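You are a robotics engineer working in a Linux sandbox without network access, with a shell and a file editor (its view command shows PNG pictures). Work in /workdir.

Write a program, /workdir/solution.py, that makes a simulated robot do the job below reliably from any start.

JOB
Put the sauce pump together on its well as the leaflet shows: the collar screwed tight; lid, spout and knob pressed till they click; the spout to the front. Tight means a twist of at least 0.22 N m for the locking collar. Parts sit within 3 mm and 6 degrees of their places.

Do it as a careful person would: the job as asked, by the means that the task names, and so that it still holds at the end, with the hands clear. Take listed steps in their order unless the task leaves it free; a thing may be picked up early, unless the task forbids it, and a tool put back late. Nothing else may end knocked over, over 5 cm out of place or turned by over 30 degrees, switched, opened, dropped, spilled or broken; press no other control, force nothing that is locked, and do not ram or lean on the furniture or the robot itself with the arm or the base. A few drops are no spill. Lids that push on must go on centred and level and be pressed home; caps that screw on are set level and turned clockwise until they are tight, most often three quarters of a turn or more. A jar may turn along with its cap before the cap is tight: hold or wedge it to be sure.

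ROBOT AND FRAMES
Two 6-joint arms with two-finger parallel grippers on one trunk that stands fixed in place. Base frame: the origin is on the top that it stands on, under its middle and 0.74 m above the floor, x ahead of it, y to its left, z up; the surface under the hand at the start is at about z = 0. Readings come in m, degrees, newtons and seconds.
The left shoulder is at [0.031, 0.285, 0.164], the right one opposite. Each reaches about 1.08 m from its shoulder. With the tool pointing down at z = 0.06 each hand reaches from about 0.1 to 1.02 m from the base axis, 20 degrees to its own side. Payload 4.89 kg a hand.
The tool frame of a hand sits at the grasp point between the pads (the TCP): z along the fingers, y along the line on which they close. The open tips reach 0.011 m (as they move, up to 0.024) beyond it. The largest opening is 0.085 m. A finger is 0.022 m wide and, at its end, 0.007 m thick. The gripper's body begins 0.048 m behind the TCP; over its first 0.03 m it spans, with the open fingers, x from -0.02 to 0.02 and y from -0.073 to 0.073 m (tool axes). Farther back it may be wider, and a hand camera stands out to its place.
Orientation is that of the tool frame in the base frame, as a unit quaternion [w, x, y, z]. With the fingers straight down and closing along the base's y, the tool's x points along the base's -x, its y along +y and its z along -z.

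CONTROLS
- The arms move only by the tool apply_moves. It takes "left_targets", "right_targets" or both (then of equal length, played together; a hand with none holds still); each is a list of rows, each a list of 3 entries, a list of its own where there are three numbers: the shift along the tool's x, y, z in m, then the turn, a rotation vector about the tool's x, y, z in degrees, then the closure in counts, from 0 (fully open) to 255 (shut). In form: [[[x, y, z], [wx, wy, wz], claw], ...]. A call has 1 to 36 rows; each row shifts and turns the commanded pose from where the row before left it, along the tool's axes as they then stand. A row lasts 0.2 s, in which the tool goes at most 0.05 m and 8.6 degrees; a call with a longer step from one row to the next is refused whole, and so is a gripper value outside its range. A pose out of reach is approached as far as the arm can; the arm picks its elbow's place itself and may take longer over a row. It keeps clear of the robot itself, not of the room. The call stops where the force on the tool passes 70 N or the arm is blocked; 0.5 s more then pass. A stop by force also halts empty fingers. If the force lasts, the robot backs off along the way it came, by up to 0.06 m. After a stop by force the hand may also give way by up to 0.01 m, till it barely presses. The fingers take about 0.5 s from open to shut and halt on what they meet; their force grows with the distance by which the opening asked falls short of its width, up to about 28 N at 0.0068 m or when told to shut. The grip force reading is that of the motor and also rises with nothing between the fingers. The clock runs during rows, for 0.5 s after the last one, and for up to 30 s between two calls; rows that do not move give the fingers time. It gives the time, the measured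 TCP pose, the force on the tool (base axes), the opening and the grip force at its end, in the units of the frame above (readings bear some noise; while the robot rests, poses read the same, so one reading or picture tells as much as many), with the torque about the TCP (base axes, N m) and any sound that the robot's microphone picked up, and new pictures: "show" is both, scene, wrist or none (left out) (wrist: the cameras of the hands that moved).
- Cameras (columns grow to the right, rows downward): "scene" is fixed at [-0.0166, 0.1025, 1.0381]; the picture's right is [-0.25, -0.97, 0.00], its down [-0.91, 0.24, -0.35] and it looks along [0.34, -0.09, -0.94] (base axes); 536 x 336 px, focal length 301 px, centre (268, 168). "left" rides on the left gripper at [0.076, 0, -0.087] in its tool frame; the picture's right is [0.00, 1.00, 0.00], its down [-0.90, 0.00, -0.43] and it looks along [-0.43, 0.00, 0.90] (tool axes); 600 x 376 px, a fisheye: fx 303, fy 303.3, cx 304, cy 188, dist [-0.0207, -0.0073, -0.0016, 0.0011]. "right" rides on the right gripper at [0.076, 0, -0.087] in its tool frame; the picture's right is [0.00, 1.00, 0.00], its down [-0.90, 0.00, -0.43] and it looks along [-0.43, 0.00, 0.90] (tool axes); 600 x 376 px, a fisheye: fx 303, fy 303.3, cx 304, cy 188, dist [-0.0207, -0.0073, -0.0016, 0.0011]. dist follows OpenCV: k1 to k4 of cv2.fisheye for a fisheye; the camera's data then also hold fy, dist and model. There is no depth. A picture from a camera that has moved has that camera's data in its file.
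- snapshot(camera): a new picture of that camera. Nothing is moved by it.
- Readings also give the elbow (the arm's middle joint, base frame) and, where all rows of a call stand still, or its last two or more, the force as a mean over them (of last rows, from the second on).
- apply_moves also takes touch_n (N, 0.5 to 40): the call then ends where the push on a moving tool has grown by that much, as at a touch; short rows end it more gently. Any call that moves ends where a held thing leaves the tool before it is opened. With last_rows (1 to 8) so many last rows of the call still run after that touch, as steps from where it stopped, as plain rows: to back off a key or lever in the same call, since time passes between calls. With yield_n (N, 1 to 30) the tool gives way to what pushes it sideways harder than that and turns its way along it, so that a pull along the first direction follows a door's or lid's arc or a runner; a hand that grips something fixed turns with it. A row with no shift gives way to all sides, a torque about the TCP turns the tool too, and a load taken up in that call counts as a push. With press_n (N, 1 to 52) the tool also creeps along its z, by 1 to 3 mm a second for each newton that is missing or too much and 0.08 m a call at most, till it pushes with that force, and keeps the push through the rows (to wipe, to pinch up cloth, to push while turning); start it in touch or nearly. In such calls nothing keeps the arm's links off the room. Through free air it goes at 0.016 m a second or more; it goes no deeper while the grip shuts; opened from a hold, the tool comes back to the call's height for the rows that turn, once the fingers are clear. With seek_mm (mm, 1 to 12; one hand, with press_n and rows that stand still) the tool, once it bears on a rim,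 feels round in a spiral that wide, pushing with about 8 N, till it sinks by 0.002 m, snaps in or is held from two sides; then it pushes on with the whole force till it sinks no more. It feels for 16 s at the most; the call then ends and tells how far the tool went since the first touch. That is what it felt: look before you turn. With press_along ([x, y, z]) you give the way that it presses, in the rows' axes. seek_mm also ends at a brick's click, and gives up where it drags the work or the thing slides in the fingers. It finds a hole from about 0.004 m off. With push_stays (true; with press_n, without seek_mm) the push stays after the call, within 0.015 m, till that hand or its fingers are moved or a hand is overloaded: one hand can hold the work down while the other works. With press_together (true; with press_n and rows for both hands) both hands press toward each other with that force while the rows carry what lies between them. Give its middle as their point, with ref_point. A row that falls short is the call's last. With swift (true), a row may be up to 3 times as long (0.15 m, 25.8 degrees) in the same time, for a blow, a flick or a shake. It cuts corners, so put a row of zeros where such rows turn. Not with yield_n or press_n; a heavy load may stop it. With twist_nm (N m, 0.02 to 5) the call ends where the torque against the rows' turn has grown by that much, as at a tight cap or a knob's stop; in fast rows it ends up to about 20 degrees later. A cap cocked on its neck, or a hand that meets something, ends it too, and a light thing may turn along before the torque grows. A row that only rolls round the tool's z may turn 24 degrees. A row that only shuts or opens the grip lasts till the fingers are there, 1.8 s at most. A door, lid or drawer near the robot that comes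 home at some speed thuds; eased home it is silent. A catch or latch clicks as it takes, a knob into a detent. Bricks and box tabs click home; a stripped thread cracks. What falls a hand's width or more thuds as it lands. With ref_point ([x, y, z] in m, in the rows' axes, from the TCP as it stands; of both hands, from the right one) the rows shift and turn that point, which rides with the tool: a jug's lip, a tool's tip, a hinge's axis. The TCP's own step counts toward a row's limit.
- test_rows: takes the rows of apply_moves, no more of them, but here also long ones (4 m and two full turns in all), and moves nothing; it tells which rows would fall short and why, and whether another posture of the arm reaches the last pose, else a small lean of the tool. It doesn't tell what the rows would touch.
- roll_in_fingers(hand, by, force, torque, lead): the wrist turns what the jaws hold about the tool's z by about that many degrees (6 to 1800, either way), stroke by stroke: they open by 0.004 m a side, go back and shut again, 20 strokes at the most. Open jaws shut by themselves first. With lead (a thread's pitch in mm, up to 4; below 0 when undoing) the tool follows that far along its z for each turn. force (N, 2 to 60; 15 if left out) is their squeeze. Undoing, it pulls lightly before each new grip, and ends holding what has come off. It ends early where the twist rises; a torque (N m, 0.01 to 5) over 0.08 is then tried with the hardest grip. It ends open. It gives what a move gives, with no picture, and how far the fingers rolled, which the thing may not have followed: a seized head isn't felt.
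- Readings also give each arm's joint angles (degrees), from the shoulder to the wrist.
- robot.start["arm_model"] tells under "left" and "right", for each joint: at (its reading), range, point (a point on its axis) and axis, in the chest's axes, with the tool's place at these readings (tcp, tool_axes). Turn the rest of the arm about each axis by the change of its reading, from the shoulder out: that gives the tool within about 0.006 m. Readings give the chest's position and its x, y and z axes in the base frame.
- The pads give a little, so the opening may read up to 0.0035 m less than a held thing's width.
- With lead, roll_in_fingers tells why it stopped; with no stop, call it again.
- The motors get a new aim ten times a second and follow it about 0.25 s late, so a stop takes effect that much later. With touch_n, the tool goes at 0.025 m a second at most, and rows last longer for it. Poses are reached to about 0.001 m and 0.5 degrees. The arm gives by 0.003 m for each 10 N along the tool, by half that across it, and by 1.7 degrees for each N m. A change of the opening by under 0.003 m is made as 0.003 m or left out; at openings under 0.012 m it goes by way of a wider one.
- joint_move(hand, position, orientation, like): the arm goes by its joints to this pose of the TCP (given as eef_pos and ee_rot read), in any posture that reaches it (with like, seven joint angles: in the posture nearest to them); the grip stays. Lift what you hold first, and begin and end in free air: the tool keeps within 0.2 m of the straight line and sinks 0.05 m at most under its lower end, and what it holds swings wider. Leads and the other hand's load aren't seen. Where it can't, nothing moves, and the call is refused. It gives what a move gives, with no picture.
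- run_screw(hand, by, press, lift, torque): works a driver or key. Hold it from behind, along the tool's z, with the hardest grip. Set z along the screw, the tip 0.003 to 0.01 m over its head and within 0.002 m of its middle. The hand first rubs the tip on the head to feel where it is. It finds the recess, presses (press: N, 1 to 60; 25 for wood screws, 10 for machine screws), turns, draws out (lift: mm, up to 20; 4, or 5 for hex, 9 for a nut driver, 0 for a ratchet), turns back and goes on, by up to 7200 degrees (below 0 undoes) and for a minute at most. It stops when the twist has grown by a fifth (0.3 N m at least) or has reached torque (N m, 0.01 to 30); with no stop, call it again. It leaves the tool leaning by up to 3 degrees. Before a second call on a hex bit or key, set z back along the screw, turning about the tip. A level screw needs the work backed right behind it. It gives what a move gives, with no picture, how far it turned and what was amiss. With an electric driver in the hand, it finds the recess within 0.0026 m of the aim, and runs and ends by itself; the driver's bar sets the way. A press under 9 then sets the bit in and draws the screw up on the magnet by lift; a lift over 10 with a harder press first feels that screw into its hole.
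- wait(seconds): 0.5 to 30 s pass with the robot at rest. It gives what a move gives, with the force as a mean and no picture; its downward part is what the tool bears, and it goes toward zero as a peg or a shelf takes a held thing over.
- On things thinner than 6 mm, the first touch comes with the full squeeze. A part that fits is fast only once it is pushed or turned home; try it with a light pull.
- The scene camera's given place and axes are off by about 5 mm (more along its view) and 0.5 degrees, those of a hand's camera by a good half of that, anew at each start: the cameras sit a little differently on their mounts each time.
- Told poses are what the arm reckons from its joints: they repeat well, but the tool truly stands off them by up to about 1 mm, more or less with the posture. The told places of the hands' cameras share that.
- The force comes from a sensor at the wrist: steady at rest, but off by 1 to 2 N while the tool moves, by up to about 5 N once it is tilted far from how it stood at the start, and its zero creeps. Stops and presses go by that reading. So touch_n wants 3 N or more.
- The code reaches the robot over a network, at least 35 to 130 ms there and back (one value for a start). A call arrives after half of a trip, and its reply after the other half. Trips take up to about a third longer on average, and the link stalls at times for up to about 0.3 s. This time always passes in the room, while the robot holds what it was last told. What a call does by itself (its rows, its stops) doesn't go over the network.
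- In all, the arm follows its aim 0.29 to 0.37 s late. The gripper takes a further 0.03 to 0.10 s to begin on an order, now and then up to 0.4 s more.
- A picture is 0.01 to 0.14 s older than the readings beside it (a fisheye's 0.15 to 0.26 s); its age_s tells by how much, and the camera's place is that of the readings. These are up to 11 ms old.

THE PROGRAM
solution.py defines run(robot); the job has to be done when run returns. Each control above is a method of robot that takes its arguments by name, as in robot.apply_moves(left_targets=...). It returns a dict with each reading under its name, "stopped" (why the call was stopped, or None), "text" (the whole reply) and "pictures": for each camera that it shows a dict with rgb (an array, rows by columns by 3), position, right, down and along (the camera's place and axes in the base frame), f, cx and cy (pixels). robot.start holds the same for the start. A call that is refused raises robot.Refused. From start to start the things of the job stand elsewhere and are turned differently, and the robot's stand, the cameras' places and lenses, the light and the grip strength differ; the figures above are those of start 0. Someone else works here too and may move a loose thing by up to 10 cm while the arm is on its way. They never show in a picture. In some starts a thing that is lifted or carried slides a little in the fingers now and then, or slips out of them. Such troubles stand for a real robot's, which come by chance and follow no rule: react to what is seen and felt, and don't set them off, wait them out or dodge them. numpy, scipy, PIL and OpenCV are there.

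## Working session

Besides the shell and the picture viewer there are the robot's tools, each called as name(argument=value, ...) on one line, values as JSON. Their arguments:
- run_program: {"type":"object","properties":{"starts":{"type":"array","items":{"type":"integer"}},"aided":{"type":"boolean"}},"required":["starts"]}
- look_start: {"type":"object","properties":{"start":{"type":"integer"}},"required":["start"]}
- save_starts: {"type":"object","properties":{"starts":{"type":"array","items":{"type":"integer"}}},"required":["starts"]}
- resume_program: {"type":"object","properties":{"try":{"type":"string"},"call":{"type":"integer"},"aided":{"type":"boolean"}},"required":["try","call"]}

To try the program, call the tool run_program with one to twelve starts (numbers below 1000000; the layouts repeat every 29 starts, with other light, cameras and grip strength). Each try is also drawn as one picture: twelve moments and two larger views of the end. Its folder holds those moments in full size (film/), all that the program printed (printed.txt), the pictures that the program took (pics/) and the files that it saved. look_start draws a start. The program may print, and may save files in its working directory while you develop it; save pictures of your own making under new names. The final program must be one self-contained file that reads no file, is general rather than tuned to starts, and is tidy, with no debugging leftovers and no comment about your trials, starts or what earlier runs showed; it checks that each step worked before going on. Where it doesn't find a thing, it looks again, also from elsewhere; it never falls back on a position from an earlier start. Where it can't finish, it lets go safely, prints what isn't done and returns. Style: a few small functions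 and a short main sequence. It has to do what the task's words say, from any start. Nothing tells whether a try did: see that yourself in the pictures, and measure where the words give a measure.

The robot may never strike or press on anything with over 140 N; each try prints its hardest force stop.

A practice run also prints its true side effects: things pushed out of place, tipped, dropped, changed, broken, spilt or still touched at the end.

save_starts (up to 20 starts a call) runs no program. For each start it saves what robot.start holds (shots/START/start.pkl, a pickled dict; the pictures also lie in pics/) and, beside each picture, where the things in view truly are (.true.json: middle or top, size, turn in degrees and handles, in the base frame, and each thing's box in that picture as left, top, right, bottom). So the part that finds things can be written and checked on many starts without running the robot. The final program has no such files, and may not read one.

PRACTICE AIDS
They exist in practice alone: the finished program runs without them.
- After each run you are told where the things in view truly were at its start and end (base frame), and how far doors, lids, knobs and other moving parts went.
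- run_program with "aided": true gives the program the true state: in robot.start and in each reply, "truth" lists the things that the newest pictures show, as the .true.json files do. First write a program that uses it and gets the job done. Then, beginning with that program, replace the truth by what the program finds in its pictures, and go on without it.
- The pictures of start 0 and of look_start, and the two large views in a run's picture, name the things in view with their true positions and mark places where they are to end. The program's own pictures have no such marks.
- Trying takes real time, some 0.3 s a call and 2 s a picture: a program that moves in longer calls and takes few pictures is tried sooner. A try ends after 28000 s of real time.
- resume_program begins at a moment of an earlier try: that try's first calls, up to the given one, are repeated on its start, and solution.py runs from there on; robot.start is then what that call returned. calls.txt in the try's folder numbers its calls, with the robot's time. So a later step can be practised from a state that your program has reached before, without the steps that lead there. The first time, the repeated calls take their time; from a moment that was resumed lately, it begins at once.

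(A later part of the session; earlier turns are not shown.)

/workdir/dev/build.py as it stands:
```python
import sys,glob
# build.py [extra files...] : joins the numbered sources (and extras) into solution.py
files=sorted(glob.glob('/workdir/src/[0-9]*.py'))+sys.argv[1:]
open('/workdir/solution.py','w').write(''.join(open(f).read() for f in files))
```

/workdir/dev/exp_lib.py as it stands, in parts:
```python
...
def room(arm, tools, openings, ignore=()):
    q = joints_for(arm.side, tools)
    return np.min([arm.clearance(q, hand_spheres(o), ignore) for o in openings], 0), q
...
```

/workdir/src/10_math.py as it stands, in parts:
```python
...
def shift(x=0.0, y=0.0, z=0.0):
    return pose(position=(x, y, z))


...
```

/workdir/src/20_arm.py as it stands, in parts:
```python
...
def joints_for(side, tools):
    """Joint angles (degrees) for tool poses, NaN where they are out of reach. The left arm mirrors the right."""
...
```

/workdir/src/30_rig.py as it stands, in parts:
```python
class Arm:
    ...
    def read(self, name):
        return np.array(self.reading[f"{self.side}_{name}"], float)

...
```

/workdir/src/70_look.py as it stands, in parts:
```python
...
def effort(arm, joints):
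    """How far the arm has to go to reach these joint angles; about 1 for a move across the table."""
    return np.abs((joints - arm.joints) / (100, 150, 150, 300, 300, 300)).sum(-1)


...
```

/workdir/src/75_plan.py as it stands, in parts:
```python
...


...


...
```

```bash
        if find_all(bench, views)["well"] > SURE:
            break
        views += look_round(bench, bench.arms, 3)
    else:
        raise Trouble("the well was not found")
    close_views, well = calibrate_arms(bench)
    views += close_views + look_round(bench, bench.arms, 4)
    scores = find_all(bench, views)
    bench.note("well", well)
    for name in STEPS:
        if scores[name] < SURE:
            locate(bench, name)


def locate(bench, name):
    """Find exactly where a part is from nearby, looking further afield if it is not where it was last known."""
    kind, views = KINDS[name], []
    for attempt in range(6):
        if name in bench.places:
            centre = kind.centre(bench.places[name])
            close = look_at(bench, bench.arms, centre, 0.16 + kind.size / 3, (12, 12) if inside_well(centre, bench.places) else (15, 40))
            reach = 0.02 + kind.size / 2
            place, score = search(name, close, bench.table, bench.places, (centre - reach, centre + reach), may_lean=True)
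            if score > SURE:
                bench.note(name, place)
                return close
            bench.forget(name)
            bench.expect_near(centre)
            views += close
        views = views[-8:] + look_round(bench, bench.arms, 1 + min(attempt, 3))
        place, score = search(name, views, bench.table, bench.places, bench.table, may_lean=attempt > 1)
        if score > LIKELY:
            bench.note(name, place)
    raise Trouble(f"the {name} was not found")
'''
s=s.replace('''    def view(self''','''    def expect_near(self, point):
        """Something is missing, most likely near this point: all of the table needs looking at again."""
        self.need = 0.1 + np.exp(-(length((TABLE_CELLS - point)[:, :2]) / 0.17) ** 2)

    def view(self''')
open(p,'w').write(s)
p='/workdir/src/10_math.py'; s=open(p).read()
s+="YAWS = np.array([turn(Z, yaw) for yaw in range(0, 360, 15)])\n"
open(p,'w').write(s)
EOF
cat > src/75_plan.py <<'EOF'


# ---------------------------------------------------------------- choosing grips

PAD_HALF = 0.011


def grips(name):
    """Hand poses in a part's frame that pinch it across its axis, the hand leaning by up to a right angle."""
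    frames = [shift(offset - 0.009 * np.sin(lean), 0, floor + PAD_HALF * abs(np.sin(lean))) @ turn(Y, np.degrees(lean))
              for lean in np.radians(range(-90, 91, 15)) for floor in STEPS[name].floors for offset in (0, -0.005, 0.005)]
    return (YAWS[:, None] @ np.array(frames) @ DOWN @ shift(z=-tip_reach(KINDS[name].width))).reshape(-1, 4, 4)


def bite(kind, place, tools):
    """How far in from the pads' edges they would touch the part."""
    solid = kind.shape[0]
    axis = np.linspace(-Z, Z, 25) * (solid.half[2] - 0.002) * (solid.kind != "ball")
    local = (mapped(place @ solid.frame, axis) - tools[:, None, :3, 3]) @ tools[:, :3, :3]
    return np.minimum(PAD_HALF - np.abs(local[..., 0]), tip_reach(kind.width) - local[..., 2]).max(-1)


def room_for(arm, ways, opening, ignore=()):
    """The least clearance of the hand over several arrays of poses, for each index."""
    return np.min([arm.clearance(joints_for(arm.side, tools), hand_spheres(opening), ignore) for tools in ways], 0)


def grip_room(arm, name, place, tools, spare):
    """How far the hand, open by spare more than the part's width, could be off at these poses and still grip it."""
    kind = KINDS[name]
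    room = bite(kind, place, tools) - 0.002
    for opening in (kind.width + spare, kind.width + 0.005):
        good = room > -0.02
        room[good] = np.minimum(room[good], room_for(arm, [tools[good]], opening))
    return room


def wriggle(arm, name, place, tool, spare):
    """Search round a hand pose that is short of room for one that has more."""
    rng, kind = np.random.default_rng(0), KINDS[name]
    pivot, room = shift(z=tip_reach(kind.width) - 0.004), -1
    for scale in 0.7 ** np.arange(8):
        steps = rng.normal(size=(150, 6)) * (0.003, 0.002, 0.002, 0.08, 0.12, 0.12) * scale
        tools = np.array([tool] + [tool @ pivot @ nudge(step) @ inverse(pivot) for step in steps])
        askew = np.abs(tools[:, :3, 1] @ place[:3, 2]) * (kind.shape[0].kind != "ball")
        rooms = grip_room(arm, name, place, tools, spare) - 0.05 * np.maximum(askew - 0.1, 0)
        tool, room = tools[rooms.argmax()], rooms.max()
    return room, tool


def grip_options(bench, name):
    """Arms, hand poses and spare openings for gripping a part, the best first."""
    kind, place = KINDS[name], bench.places[name]
    tools = place @ grips(name)
    tools = tools[(tools[:, 2, 2] < 0.01) & (bite(kind, place, tools) > 0.003)]
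    leans = np.arccos(-tools[:, 2, 2].clip(-1, 1)) ** 2 + 0.7 * np.arccos(-(tools[:, :3, 2] @ place[:3, 2]).clip(-1, 1)) ** 2
    for spare in (0.016, 0.008):
        options, rooms = [], [grip_room(arm, name, place, tools, spare) for arm in bench.arms]
        for arm, room in zip(bench.arms, rooms):
            good = tools[room > 0.0003]
            ease = room_for(arm, [good, shift(z=0.11) @ good], kind.width + spare, (name, "table"))
            merits = (150 * np.minimum(ease, 0.012) + 300 * np.minimum(bite(kind, place, good), 0.007) - leans[room > 0.0003]
                      - 0.2 * effort(arm, joints_for(arm.side, good)))
            options += [(merit, arm, tool) for merit, tool in zip(merits[ease > 0], good[ease > 0])]
        yield from ((arm, tool, spare) for _, arm, tool in sorted(options, key=lambda option: -option[0]))
    options = [(*wriggle(arm, name, place, tools[index], spare), arm)
               for arm, room in zip(bench.arms, rooms) for index in np.argsort(-room)[:4]]
    yield from ((arm, tool, spare) for room, tool, arm in sorted(options, key=lambda option: -option[0]) if room > -0.001)


def put_options(arm, name, held, targets):
    """The hand poses, the best first, that bring a held part to one of the targets with room above and behind."""
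    tools = targets @ inverse(held)
    ways = [shift(z=height) @ tools for height in (0.006, 0.05, 0.11)] + [tools @ shift(z=-back) for back in (0.04, 0.08)]
    opening = KINDS[name].width + 0.012
    good = room_for(arm, ways, opening, (name,)) > 0.002
    ease = room_for(arm, [way[good] for way in ways[1:3]], opening, (name,))
    costs = effort(arm, joints_for(arm.side, tools[good])) - 100 * np.minimum(ease, 0.015)
    return tools[good][np.argsort(costs)]


def plan_grip(bench, name, targets, height):
    """The arm, hand pose and spare opening with which a part can be taken from height above and brought to a target."""
    can_put, blocked = {}, 0
    for arm, tool, spare in grip_options(bench, name):
        held = inverse(tool) @ bench.places[name]
        key = (arm.side, *np.round(held[:3, 2], 1), *np.round(held[:3, 3] * 100))
        if key not in can_put:
            can_put[key] = len(put_options(arm, name, held, targets)) > 0
        if can_put[key] and blocked < 12:
            if arm.way_to(shift(z=height) @ tool, [tool]) is not None:
                return arm, tool, spare
            blocked += 1
    return None


def free_places(bench, name):
    """Poses in which a part may be set down on the table, well away from all else."""
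    cells = TABLE_CELLS[(np.abs(TABLE_CELLS - (0.3, 0, 0)) < (0.17, 0.58, 1)).all(-1)]
    things = MAST + [part for other, parts in bench.obstacles.items() if other not in (name, "table") for part in parts]
    gaps = np.min([distance_to(part, cells) for part in things]
                  + [length((cells - SHOULDER * MIRROR[side][:3])[:, :2]) - 0.16 for side in SIDES], 0)
    spots = []
    for _ in range(4):
        if gaps.max() > KINDS[name].size / 2 + 0.02:
            spots.append(shift(*cells[gaps.argmax(), :2]))
            gaps[length(cells - cells[gaps.argmax()]) < 0.12] = 0
    return (np.reshape(spots, (-1, 1, 4, 4)) @ YAWS[::2]).reshape(-1, 4, 4)
EOF
cat > src/80_handle.py <<'EOF'


# ---------------------------------------------------------------- taking things up and putting them down

def check_grip(bench, arm):
    """Make sure by the fingers' opening that the part is in the hand."""
    if abs(arm.opening - KINDS[arm.part].width) > 0.005:
        raise Trouble(f"the {arm.part} is not in the {arm.side} hand")


def take(bench, name, targets):
    """Grip and lift a part so that it can be brought to one of the targets. Returns the arm, or None if neither can."""
    kind, views = KINDS[name], locate(bench, name)
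    place = bench.places[name]
    height = 0.11 if inside_well(kind.centre(place), bench.places) else 0.055
    plan = plan_grip(bench, name, targets, height)
    if plan is None:
        return None
    arm, tool, spare = plan
    if not arm.travel(shift(z=height) @ tool, [tool]):
        raise Trouble(f"there is no way to the {name}")
    if not still_there(bench, name, bench.view(arm), views):
        raise Trouble(f"the {name} has moved")
    arm.open_to(kind.width + spare)
    arm.glide(shift(z=height) @ tool)
    arm.glide(tool, 0.005, touch_n=6)
    if arm.tool[2, 3] - tool[2, 3] > 0.004:
        raise Trouble(f"the hand met something on its way to the {name}")
    arm.open_to(0)
    arm.part, arm.held = name, inverse(tool) @ place
    bench.forget(name)
    check_grip(bench, arm)
    arm.rise(height, 0.01)
    check_grip(bench, arm)
    return arm


def still_there(bench, name, view, earlier):
    """Whether a new view shows a part where the earlier ones did."""
    kind, place = KINDS[name], bench.places[name]
    screens = [(WELL_WALLS, bench.places["well"])]
    if len(Edges(kind.shape, place, view, screens).points) < 15:
        return True
    now, before = (fit(kind.shape, place, views, (0.001, 0.001, 0.001, 0.01, 0.01, 0.01), None, screens, rounds=1)[1]
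                   for views in ([view], earlier))
    return now > 0.5 * before


def measure_held(bench, arm):
    """See with both cameras how the part sits in the fingers."""
    kind, place = KINDS[arm.part], arm.tool @ arm.held
    views = [bench.view(arm)] + look_at(bench, [arm.other], place[:3, 3] - 0.005 * Z, 0.15 + kind.size / 2, (62,))
    pads = arm.tool @ shift(z=tip_reach(kind.width) - 0.008)
    screens = [(KINDS[name].shape, bench.places[name]) for name in bench.fitted]
    guesses = [shift(z=-slid) @ pads @ turn(Y, swung) @ inverse(pads) @ place
               for slid, swung in ((0, 0), (0.005, 0), (0, 10), (0, -10))]
    place, sharpness = best_fit(kind.shape, guesses, views, (0.003, 0.001, 0.003, 0.015, 0.07, 0.03), pads, screens)
    check_grip(bench, arm)
    arm.held = inverse(arm.tool) @ place


def hover(bench, arm, targets, height):
    """Hold the part exactly so high above one of the targets. Returns the hand's pose at that target."""
    for _ in range(3):
        for tool in put_options(arm, arm.part, arm.held, targets)[:6]:
            if arm.travel(shift(z=height) @ tool, [tool, tool @ shift(z=-0.08)]):
                break
        else:
            raise Trouble(f"there is no way to bring the {arm.part} to its place")
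        check_grip(bench, arm)
        target, before = tool @ arm.held, arm.held
        measure_held(bench, arm)
        tool = target @ inverse(arm.held)
        if length(arm.held[:3, 3] - before[:3, 3]) < 0.008 and length(rotation_between(before, arm.held)) < 8:
            break
    if not arm.travel(shift(z=height) @ tool, [tool, tool @ shift(z=-0.08)]):
        raise Trouble(f"there is no way to bring the {arm.part} to its place")
    arm.glide(shift(z=height) @ tool)
    return tool


def lower(arm, tool):
    """Bring the hand straight down to tool, feeling for the way in if the part lands on a rim. True if it got there."""
    for feel in (True, False):
        arm.rise(tool[2, 3] - arm.tool[2, 3] - 0.001, 0.004, touch_n=6)
        if arm.tool[2, 3] - tool[2, 3] < 0.0025:
            return True
        if feel:
            arm.rows(arm.still(4), press_n=8, seek_mm=4, press_along=(-arm.tool[2, :3]).tolist())
    return False


def let_go(bench, arm):
    """Open the fingers, note where the part was left, and back the hand off."""
    name, place = arm.part, arm.tool @ arm.held
    arm.open_to(KINDS[name].width + 0.012)
    arm.part = None
    bench.note(name, place)
    arm.glide(arm.tool @ shift(z=-0.08))
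    arm.open_to(WIDEST)


def set_down(bench, arm, targets):
    """Put the held part on the table."""
    lower(arm, hover(bench, arm, targets, 0.04))
    let_go(bench, arm)


def move_aside(bench, name):
    """Stand a part on a free place of the table or, failing that, lay it there."""
    for rest in KINDS[name].rests[:2]:
        targets = free_places(bench, name) @ rest
        arm = take(bench, name, targets)
        if arm:
            return set_down(bench, arm, targets)
    raise Trouble(f"neither hand can take the {name}")


def free_hands(bench):
    """After trouble: put down what a hand still holds, and get the open hands up from the things."""
    for arm in bench.arms:
        if arm.part and abs(arm.opening - KINDS[arm.part].width) < 0.005:
            arm.rise(max(0.25 - arm.tool[2, 3], 0.04))
            set_down(bench, arm, free_places(bench, arm.part))
        if arm.part:
            bench.expect_near(arm.tool[:3, 3])
            arm.part = None
            arm.open_to(arm.opening + 0.01)
        if arm.claw:
            arm.rise(max(0.15 - arm.tool[2, 3], 0.05))
            arm.open_to(WIDEST)


def persist(bench, step, *arguments, tries=5):
    """Do a step, and after trouble do it again."""
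    for attempt in range(tries):
        try:
            free_hands(bench)
            return step(bench, *arguments)
        except Trouble:
            if attempt == tries - 1:
                raise
EOF
cat > src/85_job.py <<'EOF'


# ---------------------------------------------------------------- the job

TIGHT = 0.3


def on_well(bench, height):
    return bench.places["well"] @ shift(z=height)


def stack_top(bench):
    return max(mapped(bench.places[name], KINDS[name].points)[:, 2].max() for name in ["well", *bench.fitted])


def press(arm, limit):
    """Push down in small steps until a click has been heard and the push is firm again, or the push reaches limit."""
    free = arm.read("force")[2]
    for _ in range(10):
        arm.rise(-0.0015)
        if arm.read("force")[2] - free > (10 if arm.clicked else limit):
            break


def reach_over(bench, arms, tools, height, then=()):
    """Bring one of the arms to height above one of the hand poses, which must have room. Returns the arm and that pose."""
    options = [(effort(arm, joints_for(arm.side, tool)), arm, tool) for arm in arms
               for tool in tools[room_for(arm, [tools, shift(z=height) @ tools], 0.05, bench.fitted) > 0.008]]
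    for _, arm, tool in sorted(options, key=lambda option: option[0])[:10]:
        if arm.travel(shift(z=height) @ tool, [tool, *then]):
            arm.glide(shift(z=height) @ tool)
            return arm, tool
    raise Trouble("neither hand can get over the pump")


def press_with_tips(bench, name):
    """Press a part home with the finger tips on its top."""
    solid, place = KINDS[name].shape[0], bench.places[name]
    opening = 0.006 if name == "knob" else KINDS[name].width - 0.012
    top = on_well(bench, (place @ solid.frame)[2, 3] + solid.half[2])
    arm, tool = reach_over(bench, bench.arms, top @ YAWS @ DOWN @ shift(z=-tip_reach(opening)), 0.03)
    arm.open_to(opening)
    arm.clicked = False
    arm.rise(-0.04, 0.003, touch_n=4)
    press(arm, 35)
    arm.rise(0.06)
    arm.open_to(WIDEST)


def inspect(bench, name, place):
    """Look at a part on the pump. Returns its pose as seen, and how sharply it showed."""
    kind = KINDS[name]
    top = mapped(place, kind.points)[:, 2].max()
    views = look_at(bench, bench.arms, on_well(bench, top)[:3, 3], 0.15 + kind.size / 2, (55, 55))
    screens = [(KINDS[other].shape, bench.places[other]) for other in ["well", *bench.fitted] if other != name]
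    guesses = [shift(z=height) @ place for height in (0, 0.005, 0.011, -0.006)]
    return best_fit(kind.shape, guesses, views, (0.002, 0.002, 0.003, 0.04, 0.04, 0.08), pose(position=kind.centre(place)), screens)


def check_seat(bench, name, height):
    """Make sure by looking that a part sits upright on the well's axis at that height."""
    place, sharpness = inspect(bench, name, bench.places[name])
    bench.note(name, place)
    if length(place[:3, 3] - on_well(bench, height)[:3, 3]) > 0.003 or tilt_of(place) > 5:
        raise Trouble(f"the {name} does not sit in its place")


def fit_part(bench, name):
    """Take a part, put it in its place on the well, and see that it sits."""
    step = STEPS[name]
    targets = on_well(bench, step.brought) @ (YAWS[::6] if name == "lid" else YAWS)
    arm = take(bench, name, targets)
    if arm is None:
        move_aside(bench, name)
        raise Trouble(f"the {name} had to be gripped anew")
    height = stack_top(bench) + 0.014 - step.brought
    for attempt in range(3):
        tool = hover(bench, arm, targets, height)
        arm.clicked = False
        if lower(arm, tool):
            break
        arm.rise(tool[2, 3] + height - arm.tool[2, 3])
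    else:
        raise Trouble(f"the {name} does not go in")
    check_grip(bench, arm)
    if step.clicks:
        press(arm, 24)
    let_go(bench, arm)
    bench.note(name, shift(z=step.seat - bench.places[name][2, 3]) @ bench.places[name] if name != "collar" else bench.places[name])
    if step.clicks and not arm.clicked:
        press_with_tips(bench, name)
    if name not in ("ball", "spring"):
        check_seat(bench, name, step.brought if name == "collar" else step.seat)
    bench.fitted.append(name)


def screw_collar(bench):
    """Turn the collar clockwise, stroke by stroke, until it is tight. The palm has to stay over the plunger's rod."""
    width, seat = KINDS["collar"].width, STEPS["collar"].seat
    tools = on_well(bench, stack_top(bench) - 0.0455) @ YAWS @ DOWN
    arm, tool = reach_over(bench, bench.arms, tools, 0.07, then=tools[::3])
    arm.open_to(width + 0.012)
    arm.glide(tool, 0.005, touch_n=6)
    for stroke in range(7):
        arm.roll_to(-150)
        arm.open_to(0)
        if abs(arm.opening - width) > 0.005:
            raise Trouble("the collar is not between the fingers")
        slack = arm.read("torque")[2]
        if arm.roll_to(150, twist_nm=TIGHT, **({"press_n": 4} if stroke == 0 else {}))["stopped"]:
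            for _ in range(8):
                arm.roll_to(arm.joints[5] + 3)
                if slack - arm.read("torque")[2] > TIGHT + 0.1:
                    break
        twist = slack - arm.read("torque")[2]
        arm.open_to(width + 0.012)
        if twist > TIGHT:
            break
        arm.glide(pose(arm.tool[:3, :3], tool[:3, 3]))
    arm.rise(0.075)
    arm.open_to(WIDEST)
    bench.note("collar", on_well(bench, seat))
    check_seat(bench, "collar", seat)
    if twist < TIGHT:
        raise Trouble("the collar is not tight")


def aim_spout(bench):
    """Swing the spout to the front with its tube between the fingers."""
    for _ in range(4):
        place, sharpness = inspect(bench, "spout", bench.places["spout"])
        bench.note("spout", place)
        swing = -yaw_of(inverse(bench.places["well"] @ turn(Z, 180)) @ place)
        if abs(swing) < 2:
            return
        axis = on_well(bench, STEPS["spout"].seat) @ turn(Z, 180 - swing)
        arcs = [np.array([axis @ turn(Z, part) @ shift(0.062, 0, 0.039) @ turn(Z, flip) @ DOWN
                          for part in np.linspace(0, swing, 2 + int(abs(swing) / 5))]) for flip in (0, 180)]
        options = [(effort(arm, joints_for(arm.side, arc[0])), arm, arc) for arm in bench.arms for arc in arcs
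                   if room_for(arm, [arc, shift(z=0.05) @ arc], 0.03, ["spout"]).min() > 0.005
                   and np.abs(np.diff(joints_for(arm.side, arc)[:, 5])).max() < 90]
        for _, arm, arc in sorted(options, key=lambda option: option[0]):
            if arm.travel(shift(z=0.05) @ arc[0], arc):
                arm.open_to(0.03)
                arm.glide(arc[0], 0.005, touch_n=6)
                arm.open_to(0.013)
                arm.follow(arc[1:], rest=2)
                arm.open_to(0.03)
                arm.rise(0.05)
                arm.open_to(WIDEST)
                bench.note("spout", axis @ turn(Z, swing))
                break
    raise Trouble("the spout does not point to the front")


def empty_well(bench):
    for name in STEPS:
        if name in bench.places and inside_well(KINDS[name].centre(bench.places[name]), bench.places):
            persist(bench, move_aside, name)


def run(robot):
    bench = Bench(robot)
    try:
        survey(bench, robot)
        empty_well(bench)
        for name in STEPS:
            persist(bench, fit_part, name)
            if name == "collar":
                persist(bench, screw_collar, tries=2)
        persist(bench, aim_spout, tries=2)
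        print("The pump is put together.")
    except Trouble as trouble:
        print(f"Not done: {trouble}. Still to fit: {', '.join(name for name in STEPS if name not in bench.fitted) or 'nothing'}.")
EOF
python3 - <<'EOF'
p='/workdir/src/30_rig.py'; s=open(p).read()
s=s.replace('''    def run_path(''','''    def roll_to(self, angle, **options):
        """Turn the last joint to that angle."""
        by = angle - self.joints[5]
        count = 1 + int(abs(by) / 15)
        return self.rows([[[0, 0, 0], [0, 0, by / count], self.claw]] * count + self.still(2), **options)

    def run_path(''')
open(p,'w').write(s)
EOF
cat > dev/rec.py <<'EOF'


import pickle, time
np.set_printoptions(precision=4, suppress=True, linewidth=160)
REC = {"n": 0, "tag": "survey", "truth": None, "t0": time.time(), "calls": 0}
_log = open("log.txt", "w")
def note(*a):
    print(f"{time.time() - REC['t0']:5.0f}", *a, file=_log, flush=True)
def brief(T):
    return "None" if T is None else f"{(T[:3, 3] * 1000).round(1)} t{tilt_of(T):.1f} y{yaw_of(T):.0f}"
def true_of(name):
    for o in REC["truth"] or []:
        if o["name"].split()[-1].replace("head", "spout") == name:
            return f"TRUE {(np.array(o['centre']) * 1000).round()} t{o['tilt']} y{o['yaw']} foot {o['foot_top_z'][0]}"
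    return ""
_call = Arm.call
def call(self, control, **k):
    r = _call(self, control, **k)
    if r.get("truth"): REC["truth"] = r["truth"]
    REC["calls"] += 1
    if control != "snapshot":
        extra = [l for l in r['text'].split('\n') if not l.split(":")[0].strip().startswith(("left", "right", "time", "chest")) and l.strip()]
        note(f"  #{REC['calls']}", self.side[0], {a[:5]: (len(b) if a.endswith("targets") else np.round(b, 2).tolist()) for a, b in k.items()}, 'c', self.claw, 'tcp', (self.tool[:3, 3] * 1000).round(1), 'F', self.read('force').round(1),
             'Tz', self.read('torque').round(2)[2], 'o', round(self.opening * 1000, 1), 'q6', self.joints[5], '|', ' / '.join(extra)[:250])
    return r
Arm.call = call
_view = Bench.view
def view(self, arm, picture=None):
    REC["truth"] = None if picture is None else arm.reading.get("truth")
    v = _view(self, arm, picture)
    REC["n"] += 1
    d = dict(v.picture)
    d.update(hand=arm.side, truth=REC["truth"], tag=REC["tag"], mount=arm.mount, offset=arm.offset, places=dict(self.places), table=self.table, fitted=list(self.fitted), calls=REC["calls"],
             holds={a.side: (a.part, a.held) for a in self.arms}, state={k: x for k, x in arm.reading.items() if k.startswith(SIDES) and k not in SIDES or k == "time"})
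    d["rgb"] = cv2.imencode(".png", d["rgb"])[1]
    v.name = f"v{REC['n']:03d}_{REC['tag']}"; v.truth = REC["truth"]
    pickle.dump(d, open(v.name + ".pkl", "wb")); note("  view", v.name, arm.side)
    return v
Bench.view = view
def wrap(fname, after=None, tag=None):
    inner = globals()[fname]
    def outer(*a, **k):
        old = REC["tag"]
        if tag: REC["tag"] = tag(*a); note(">", fname, REC["tag"])
        try:
            r = inner(*a, **k)
        except Trouble as t:
            if not getattr(t, "told", 0): t.told = 1; note("TROUBLE", fname, t); print(f"T#{REC['calls']}", t)
            raise
        finally:
            REC["tag"] = old
        if after: after(r, *a, **k)
        return r
    globals()[fname] = outer
def save_state(bench, label):
    pickle.dump(dict(places=bench.places, obstacles=bench.obstacles, table=bench.table, fitted=bench.fitted, calls=REC["calls"], arms=[(a.mount, a.offset, a.claw, a.part, a.held, a.joints) for a in bench.arms]), open(f"state_{label}.pkl", "wb"))
    note("STATE", label, "call", REC["calls"])
def centre_text(name, T): return "None" if T is None else f"{(KINDS[name].centre(T) * 1000).round(1)} t{tilt_of(T):.1f} y{yaw_of(T):.0f}"
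wrap("find_all", lambda r, b, v: note("found", len(v), {k: round(float(x), 2) for k, x in r.items()}))
wrap("search", lambda r, name, views, *a, **k: REC["tag"] != "survey" and note("search", name, len(views), round(float(r[1]), 2), centre_text(name, r[0]), true_of(name)))
wrap("best_fit", lambda r, shape, g, views, *a, **k: REC["tag"] != "survey" and note("best_fit", len(views), brief(g[0]), "->", brief(r[0]), round(r[1], 2), [true_of(n) for n in KINDS if KINDS[n].shape is shape]))
wrap("survey", lambda r, b, robot: (save_state(b, "survey"), note([(a.mount[:3, 3], a.offset[:3, 3]) for a in b.arms], brief(b.places["well"]))))
wrap("plan_grip", lambda r, b, name, *a: note("plan", name, r and (r[0].side, "hand tilt", round(180 - tilt_of(r[1])), "held", brief(inverse(r[1]) @ b.places[name]), r[2])))
wrap("still_there", lambda r, b, name, *a: note("still_there", r, true_of(name)))
wrap("locate", tag=lambda b, name: "see_" + name)
wrap("measure_held", tag=lambda b, arm: "held_" + arm.part)
wrap("inspect", tag=lambda b, name, p: "on_" + name)
wrap("lower", lambda r, arm, tool: note("lower", r, round((arm.tool[2, 3] - tool[2, 3]) * 1000, 1)))
wrap("fit_part", lambda r, b, name: save_state(b, name), tag=lambda b, name: name)
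wrap("move_aside", tag=lambda b, name: "aside_" + name)
wrap("screw_collar", lambda r, b: save_state(b, "screwed"), tag=lambda b: "screw")
wrap("press_with_tips", lambda r, b, name: print("tips", name), tag=lambda b, name: "tips")
wrap("aim_spout", tag=lambda b: "aim")
wrap("free_hands")
EOF
cat > dev/t26.py <<'EOF'
# offline planner feasibility on the found layouts
exec(open('/workdir/dev/off.py').read())
from fake import Fake
G=globals()
for s in sys.argv[1:]:
    P,table=pickle.load(open(f'/workdir/tmp/found{s}.pkl','rb'))
    r=Fake(int(s),G); b=Bench(r); b.table=table
    back, side = np.maximum(table[1] + (0.01, 0.08), (0.67, 0.62))
    b.obstacles["walls"] = [block(shift(back + 0.5), 0.5, 2, 2), block(shift(y=side + 0.5), 2, 0.5, 2)]
    for n,p in P.items(): b.note(n,p)
    w=P['well']; b.note('well',shift(*w[:2,3]))
    out=[]
    def do(name,targets,tag):
        t=time.time(); inw=inside_well(KINDS[name].centre(b.places[name]),b.places); h=.11 if inw else .055
        pl=plan_grip(b,name,targets,h)
        if pl is None: out.append(f'{tag}:NONE'); return None
        arm,tool,spare=pl; place=b.places[name]; room=grip_room(arm,name,place,tool[None],spare)[0]
        ease=room_for(arm,[tool[None]],KINDS[name].width+spare,(name,'table'))[0]
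        assert arm.travel(shift(z=h)@tool,[tool]); arm.open_to(KINDS[name].width); arm.part,arm.held=name,inverse(tool)@place; b.forget(name)
        hh=.04 if 'aside' in tag else stack_top(b)+.014-STEPS[name].brought
        for put in put_options(arm,name,arm.held,targets)[:6]:
            if arm.travel(shift(z=hh)@put,[put,put@shift(z=-.08)]): break
        else: out.append(f'{tag}:NOPUT'); arm.part=None; return None
        res=put@arm.held; arm.part=None; arm.glide(put@shift(z=-.08)); arm.open_to(WIDEST)
        out.append(f'{tag}:{arm.side[0]}{180-tilt_of(tool):.0f}/{180-tilt_of(put):.0f}'+(f' e{ease*1000:.0f}' if ease<.008 else '')+(f' r{room*1000:.1f}' if spare<.01 else '')+(f' {time.time()-t:.0f}s' if time.time()-t>5 else ''))
        return res
    for name in STEPS:
        if name in b.places and inside_well(KINDS[name].centre(b.places[name]),b.places):
            res=do(name,free_places(b,name),'aside_'+name)
            if res is not None: b.note(name,res)
    for name,st in STEPS.items():
        if name in b.places: do(name,on_well(b,st.brought)@(YAWS[::6] if name=='lid' else YAWS),name)
        else: out.append(name+':?')
        b.note(name,on_well(b,st.seat)); b.fitted.append(name)
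    print(s,' '.join(out),flush=True)
EOF
export OMP_NUM_THREADS=1 OPENBLAS_NUM_THREADS=1; time python3 dev/t26.py 0 2
```

```text
0 lid:r0/0 barrel:r0/0 ball:r15/15 spring:r0/0 plunger:r15/15 collar:r0/0 ring:r0/0 spout:r46/45 knob:r0/0
2 aside_ball:l25/25 e-1 r-0.7 lid:r0/0 barrel:l0/0 ball:l0/0 spring:l0/0 plunger:l0/0 collar:l0/0 ring:l15/15 spout:r17/75 knob:r0/0
real	0m15.677s
user	0m15.226s
sys	0m0.368s
```

```bash
cd /workdir && python3 - <<'EOF'
p='/workdir/src/75_plan.py'; s=open(p).read()
s=s.replace('''    leans = np.arccos(-tools[:, 2, 2].clip(-1, 1)) ** 2 + 0.7 * np.arccos(-(tools[:, :3, 2] @ place[:3, 2]).clip(-1, 1)) ** 2
''','''    leans = np.arccos(-(tools[:, :3, 2] @ np.c_[Z, place[:3, 2]]).clip(-1, 1))
    merits = 300 * np.minimum(bite(kind, place, tools), 0.006) - (leans + leans ** 2) @ (0.7, 0.4)
''')
s=s.replace('''            good = tools[room > 0.0003]
            ease = room_for(arm, [good, shift(z=0.11) @ good], kind.width + spare, (name, "table"))
            merits = (150 * np.minimum(ease, 0.012) + 300 * np.minimum(bite(kind, place, good), 0.007) - leans[room > 0.0003]
                      - 0.2 * effort(arm, joints_for(arm.side, good)))
            options += [(merit, arm, tool) for merit, tool in zip(merits[ease > 0], good[ease > 0])]
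''','''            good = room > 0.0003
            ease = room_for(arm, [tools[good], shift(z=0.11) @ tools[good]], kind.width + spare, (name, "table"))
            grades = (merits[good] + 150 * np.minimum(ease, 0.012) + 500 * np.minimum(room[good], 0.0018)
                      - 0.2 * effort(arm, joints_for(arm.side, tools[good])))
            options += [(grade, arm, tool) for grade, tool in zip(grades[ease > 0], tools[good][ease > 0])]
''')
open(p,'w').write(s)
EOF
export OMP_NUM_THREADS=1 OPENBLAS_NUM_THREADS=1; (python3 dev/t26.py 0 1 2 3 4 5 6 7 8 9 10 11 > tmp/o1.txt 2>&1 &  python3 dev/t26.py 12 13 14 16 19 20 21 23 24 25 26 27 > tmp/o2.txt 2>&1; wait); cat tmp/o1.txt tmp/o2.txt
```

```text
0 lid:r0/0 barrel:r0/0 ball:r15/15 spring:r0/0 plunger:r15/15 collar:r0/0 ring:r0/0 spout:r46/45 knob:r0/0
1 lid:r0/0 barrel:l0/0 ball:r0/0 spring:l16/101 e3 r2.5 plunger:l15/15 collar:r0/0 ring:l0/0 spout:r31/60 knob:l0/0 7s
2 aside_ball:l25/25 e-1 r-0.7 lid:r0/0 barrel:l0/0 ball:l0/0 spring:l0/0 plunger:l0/0 collar:l0/0 ring:l0/0 spout:r17/75 knob:r0/0
3 lid:r0/0 barrel:l15/15 ball:l0/0 spring:l0/0 plunger:l15/15 collar:l0/0 ring:l0/0 spout:l31/60 knob:r0/0
4 aside_ball:r5/5 e2 r2.2 lid:l0/0 barrel:l0/0 ball:r0/0 spring:r15/15 plunger:r0/0 collar:r0/0 ring:r0/0 spout:l31/60 knob:r0/0
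5 lid:r0/0 barrel:r0/0 ball:r0/0 spring:r0/0 plunger:l0/0 collar:l0/0 ring:l0/0 spout:l31/60 knob:l30/30
6 lid:r0/0 barrel:r0/0 ball:r15/15 e1 spring:l0/0 plunger:l15/15 collar:r0/0 ring:r30/30 spout:l17/75 knob:r0/0
7 aside_ball:r18/18 e2 r1.7 lid:r0/0 barrel:r0/0 ball:r0/0 spring:r0/0 plunger:l0/0 collar:r0/0 ring:l0/0 spout:r21/90 e3 knob:r0/0
8 lid:r0/0 barrel:r0/0 ball:? spring:r0/0 plunger:r15/15 collar:r0/0 ring:r0/0 spout:r17/75 knob:l0/0
9 lid:r0/0 barrel:r0/0 ball:l15/15 spring:l30/60 plunger:l15/15 collar:l0/0 ring:l0/0 spout:r17/75 knob:l0/0
10 aside_ball:NONE lid:r0/0 barrel:r0/0 ball:NONE spring:r0/0 plunger:l15/15 collar:l0/0 ring:l0/0 spout:l9/90 knob:r0/0
11 lid:r0/0 barrel:l0/0 ball:r0/0 spring:NONE plunger:r0/0 collar:r0/0 ring:l15/15 spout:l31/60 knob:r30/30
12 lid:r0/0 barrel:l0/0 ball:l15/15 spring:r0/0 plunger:r0/0 collar:r15/15 ring:r0/0 spout:r9/90 knob:l15/15
13 lid:l0/0 barrel:l0/0 ball:l15/15 spring:l0/0 plunger:l0/0 collar:l0/0 ring:r0/0 spout:r46/45 knob:r0/0
14 lid:r0/0 barrel:NONE ball:r0/0 spring:r0/0 plunger:l0/0 collar:r0/0 ring:r0/0 spout:r31/60 knob:r0/0
16 lid:l0/0 barrel:r15/15 6s ball:l0/0 spring:l0/0 plunger:r0/0 collar:l0/0 ring:NONE spout:r46/45 knob:NONE
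19 lid:r0/0 barrel:r0/0 ball:r0/0 spring:r0/0 plunger:r0/0 collar:r0/0 ring:r15/15 spout:l31/60 knob:l0/0
20 lid:r0/0 barrel:r0/0 ball:l30/30 spring:l0/0 plunger:l0/0 collar:r0/0 ring:r0/0 spout:? knob:r0/0
21 lid:r0/0 barrel:r0/0 ball:? spring:r0/0 plunger:r0/0 collar:l0/0 ring:l0/0 spout:r31/60 knob:l0/0
23 lid:l0/0 barrel:? ball:l0/0 e2 spring:? plunger:l0/0 collar:r0/0 ring:l0/0 spout:? knob:l0/0
24 lid:r0/0 barrel:? ball:l0/0 e5 spring:l0/0 plunger:l15/15 collar:l0/0 ring:l0/0 spout:r0/0 knob:r0/0
25 aside_ring:l9/9 e3 r2.7 lid:l0/0 barrel:l0/0 ball:l15/15 spring:l15/75 plunger:l0/0 collar:l0/0 ring:l0/0 6s spout:l54/36 e3 r2.6 7s knob:l15/15
26 lid:r0/0 barrel:r0/0 ball:r0/0 spring:l20/105 e4 r2.5 plunger:l0/0 collar:l0/0 ring:l0/0 spout:l17/75 knob:r0/0
27 lid:r0/0 barrel:r0/0 ball:r0/0 spring:r0/0 plunger:l0/0 collar:l0/0 ring:r0/0 spout:r17/75 knob:l0/0
```

```bash
cd /workdir
python3 dev/build.py dev/rec.py && python3 -m pyflakes solution.py 2>&1 | head
```

```text
python3.13: No module named pyflakes
```

run_program(starts=[0,4,1], aided=true)

```text
start 0: the program ran to its end; ended at 500 s after 191 calls; force stops 0; side effects: none; picture: runs/027_start0/film.png
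truly, at the start (base frame, m): pump barrel middle [0.37, 0.299, 0.048], turned 31.0 degrees; pump spring middle [0.366, 0.1, 0.025], turned -179.0 degrees; pump plunger middle [0.136, 0.312, 0.061], turned -58.0 degrees; portion ring middle [0.133, -0.072, 0.008], turned -16.0 degrees; well lid middle [0.394, -0.158, 0.017], turned 53.0 degrees; locking collar middle [0.164, 0.016, 0.013], turned -168.0 degrees; spout head middle [0.329, -0.295, 0.01], turned 76.0 degrees; pump knob middle [0.371, -0.424, 0.013], turned 164.0 degrees; leaflet middle [0.604, -0.02, 0.133], turned -88.0 degrees
truly, at the end (base frame, m): pump plunger middle [0.308, 0.0, 0.151], turned -87.0 degrees; portion ring middle [0.133, -0.072, 0.008], turned -16.0 degrees; well lid middle [0.308, 0.0, 0.109], turned 90.0 degrees; locking collar middle [0.308, 0.0, 0.136], turned -152.0 degrees; spout head middle [0.329, -0.295, 0.01], turned 76.0 degrees; pump knob middle [0.371, -0.424, 0.013], turned 164.0 degrees; leaflet middle [0.604, -0.02, 0.133], turned -88.0 degrees; drying board middle [0.253, -0.26, 0.011], turned -90.0 degrees; drying board middle [0.184, 0.236, 0.012], turned -58.0 degrees
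T#191 neither hand can get over the pump
T#191 neither hand can get over the pump
Not done: neither hand can get over the pump. Still to fit: ring, spout, knob.

start 4: the program ran to its end; ended at 594 s after 252 calls; force stops 0; side effects: none; picture: runs/027_start4/film.png
truly, at the start (base frame, m): pump barrel middle [0.345, 0.282, 0.048], turned 33.0 degrees; pump spring middle [0.107, -0.027, 0.025], turned -179.0 degrees; pump plunger middle [0.245, 0.299, 0.061], turned -84.0 degrees; portion ring middle [0.341, -0.384, 0.008], turned 102.0 degrees; well lid middle [0.439, -0.271, 0.017], turned -91.0 degrees; locking collar middle [0.422, 0.0, 0.013], turned -65.0 degrees; spout head middle [0.142, -0.167, 0.01], turned 54.0 degrees; pump knob middle [0.354, -0.464, 0.013], turned -158.0 degrees; leaflet middle [0.621, -0.097, 0.133], turned -91.0 degrees; drying board middle [0.253, -0.31, 0.011], turned -90.0 degrees
truly, at the end (base frame, m): pump plunger middle [0.308, -0.05, 0.151], turned -129.0 degrees; portion ring middle [0.341, -0.384, 0.008], turned 102.0 degrees; well lid middle [0.308, -0.05, 0.109], turned -90.0 degrees; locking collar middle [0.308, -0.05, 0.137], turned -78.0 degrees; spout head middle [0.142, -0.167, 0.01], turned 54.0 degrees; pump knob middle [0.354, -0.464, 0.013], turned -158.0 degrees; leaflet middle [0.621, -0.097, 0.133], turned -91.0 degrees; drying board middle [0.253, -0.31, 0.011], turned -90.0 degrees; drying board middle [0.254, 0.209, 0.012], turned -84.0 degrees
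T#74 the lid has moved
T#252 neither hand can get over the pump
T#252 neither hand can get over the pump
Not done: neither hand can get over the pump. Still to fit: ring, spout, knob.

start 1: the program ran to its end; ended at 950 s after 323 calls; force stops 0; side effects: none; picture: runs/027_start1/film.png
truly, at the start (base frame, m): pump barrel middle [0.328, 0.409, 0.048], turned -9.0 degrees; valve ball middle [0.177, 0.08, 0.008], turned -1.0 degrees; pump spring middle [0.284, 0.433, 0.011], turned -84.0 degrees; pump plunger middle [0.221, 0.486, 0.061], turned -88.0 degrees; portion ring middle [0.378, -0.244, 0.008], turned 135.0 degrees; well lid middle [0.429, -0.124, 0.017], turned -81.0 degrees; locking collar middle [0.134, 0.179, 0.013], turned -29.0 degrees; spout head middle [0.066, -0.214, 0.01], turned -83.0 degrees; pump knob middle [0.139, -0.173, 0.013], turned -131.0 degrees; leaflet middle [0.56, 0.219, 0.133], turned -94.0 degrees; drying board middle [0.253, -0.11, 0.011], turned -90.0 degrees
truly, at the end (base frame, m): pump barrel middle [0.308, 0.149, 0.088], turned -69.0 degrees; pump plunger middle [0.308, 0.15, 0.151], turned -178.0 degrees; portion ring middle [0.378, -0.244, 0.008], turned 135.0 degrees; well lid middle [0.308, 0.15, 0.109], turned -90.0 degrees; locking collar middle [0.134, 0.179, 0.013], turned -29.0 degrees; spout head middle [0.066, -0.214, 0.01], turned -83.0 degrees; pump knob middle [0.139, -0.173, 0.013], turned -131.0 degrees; drying board middle [0.253, -0.11, 0.011], turned -90.0 degrees
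T#164 the plunger does not sit in its place
T#204 the plunger was not found
T#245 the plunger was not found
T#284 the plunger was not found
T#323 the plunger was not found
Not done: the plunger was not found. Still to fit: plunger, collar, ring, spout, knob.
```

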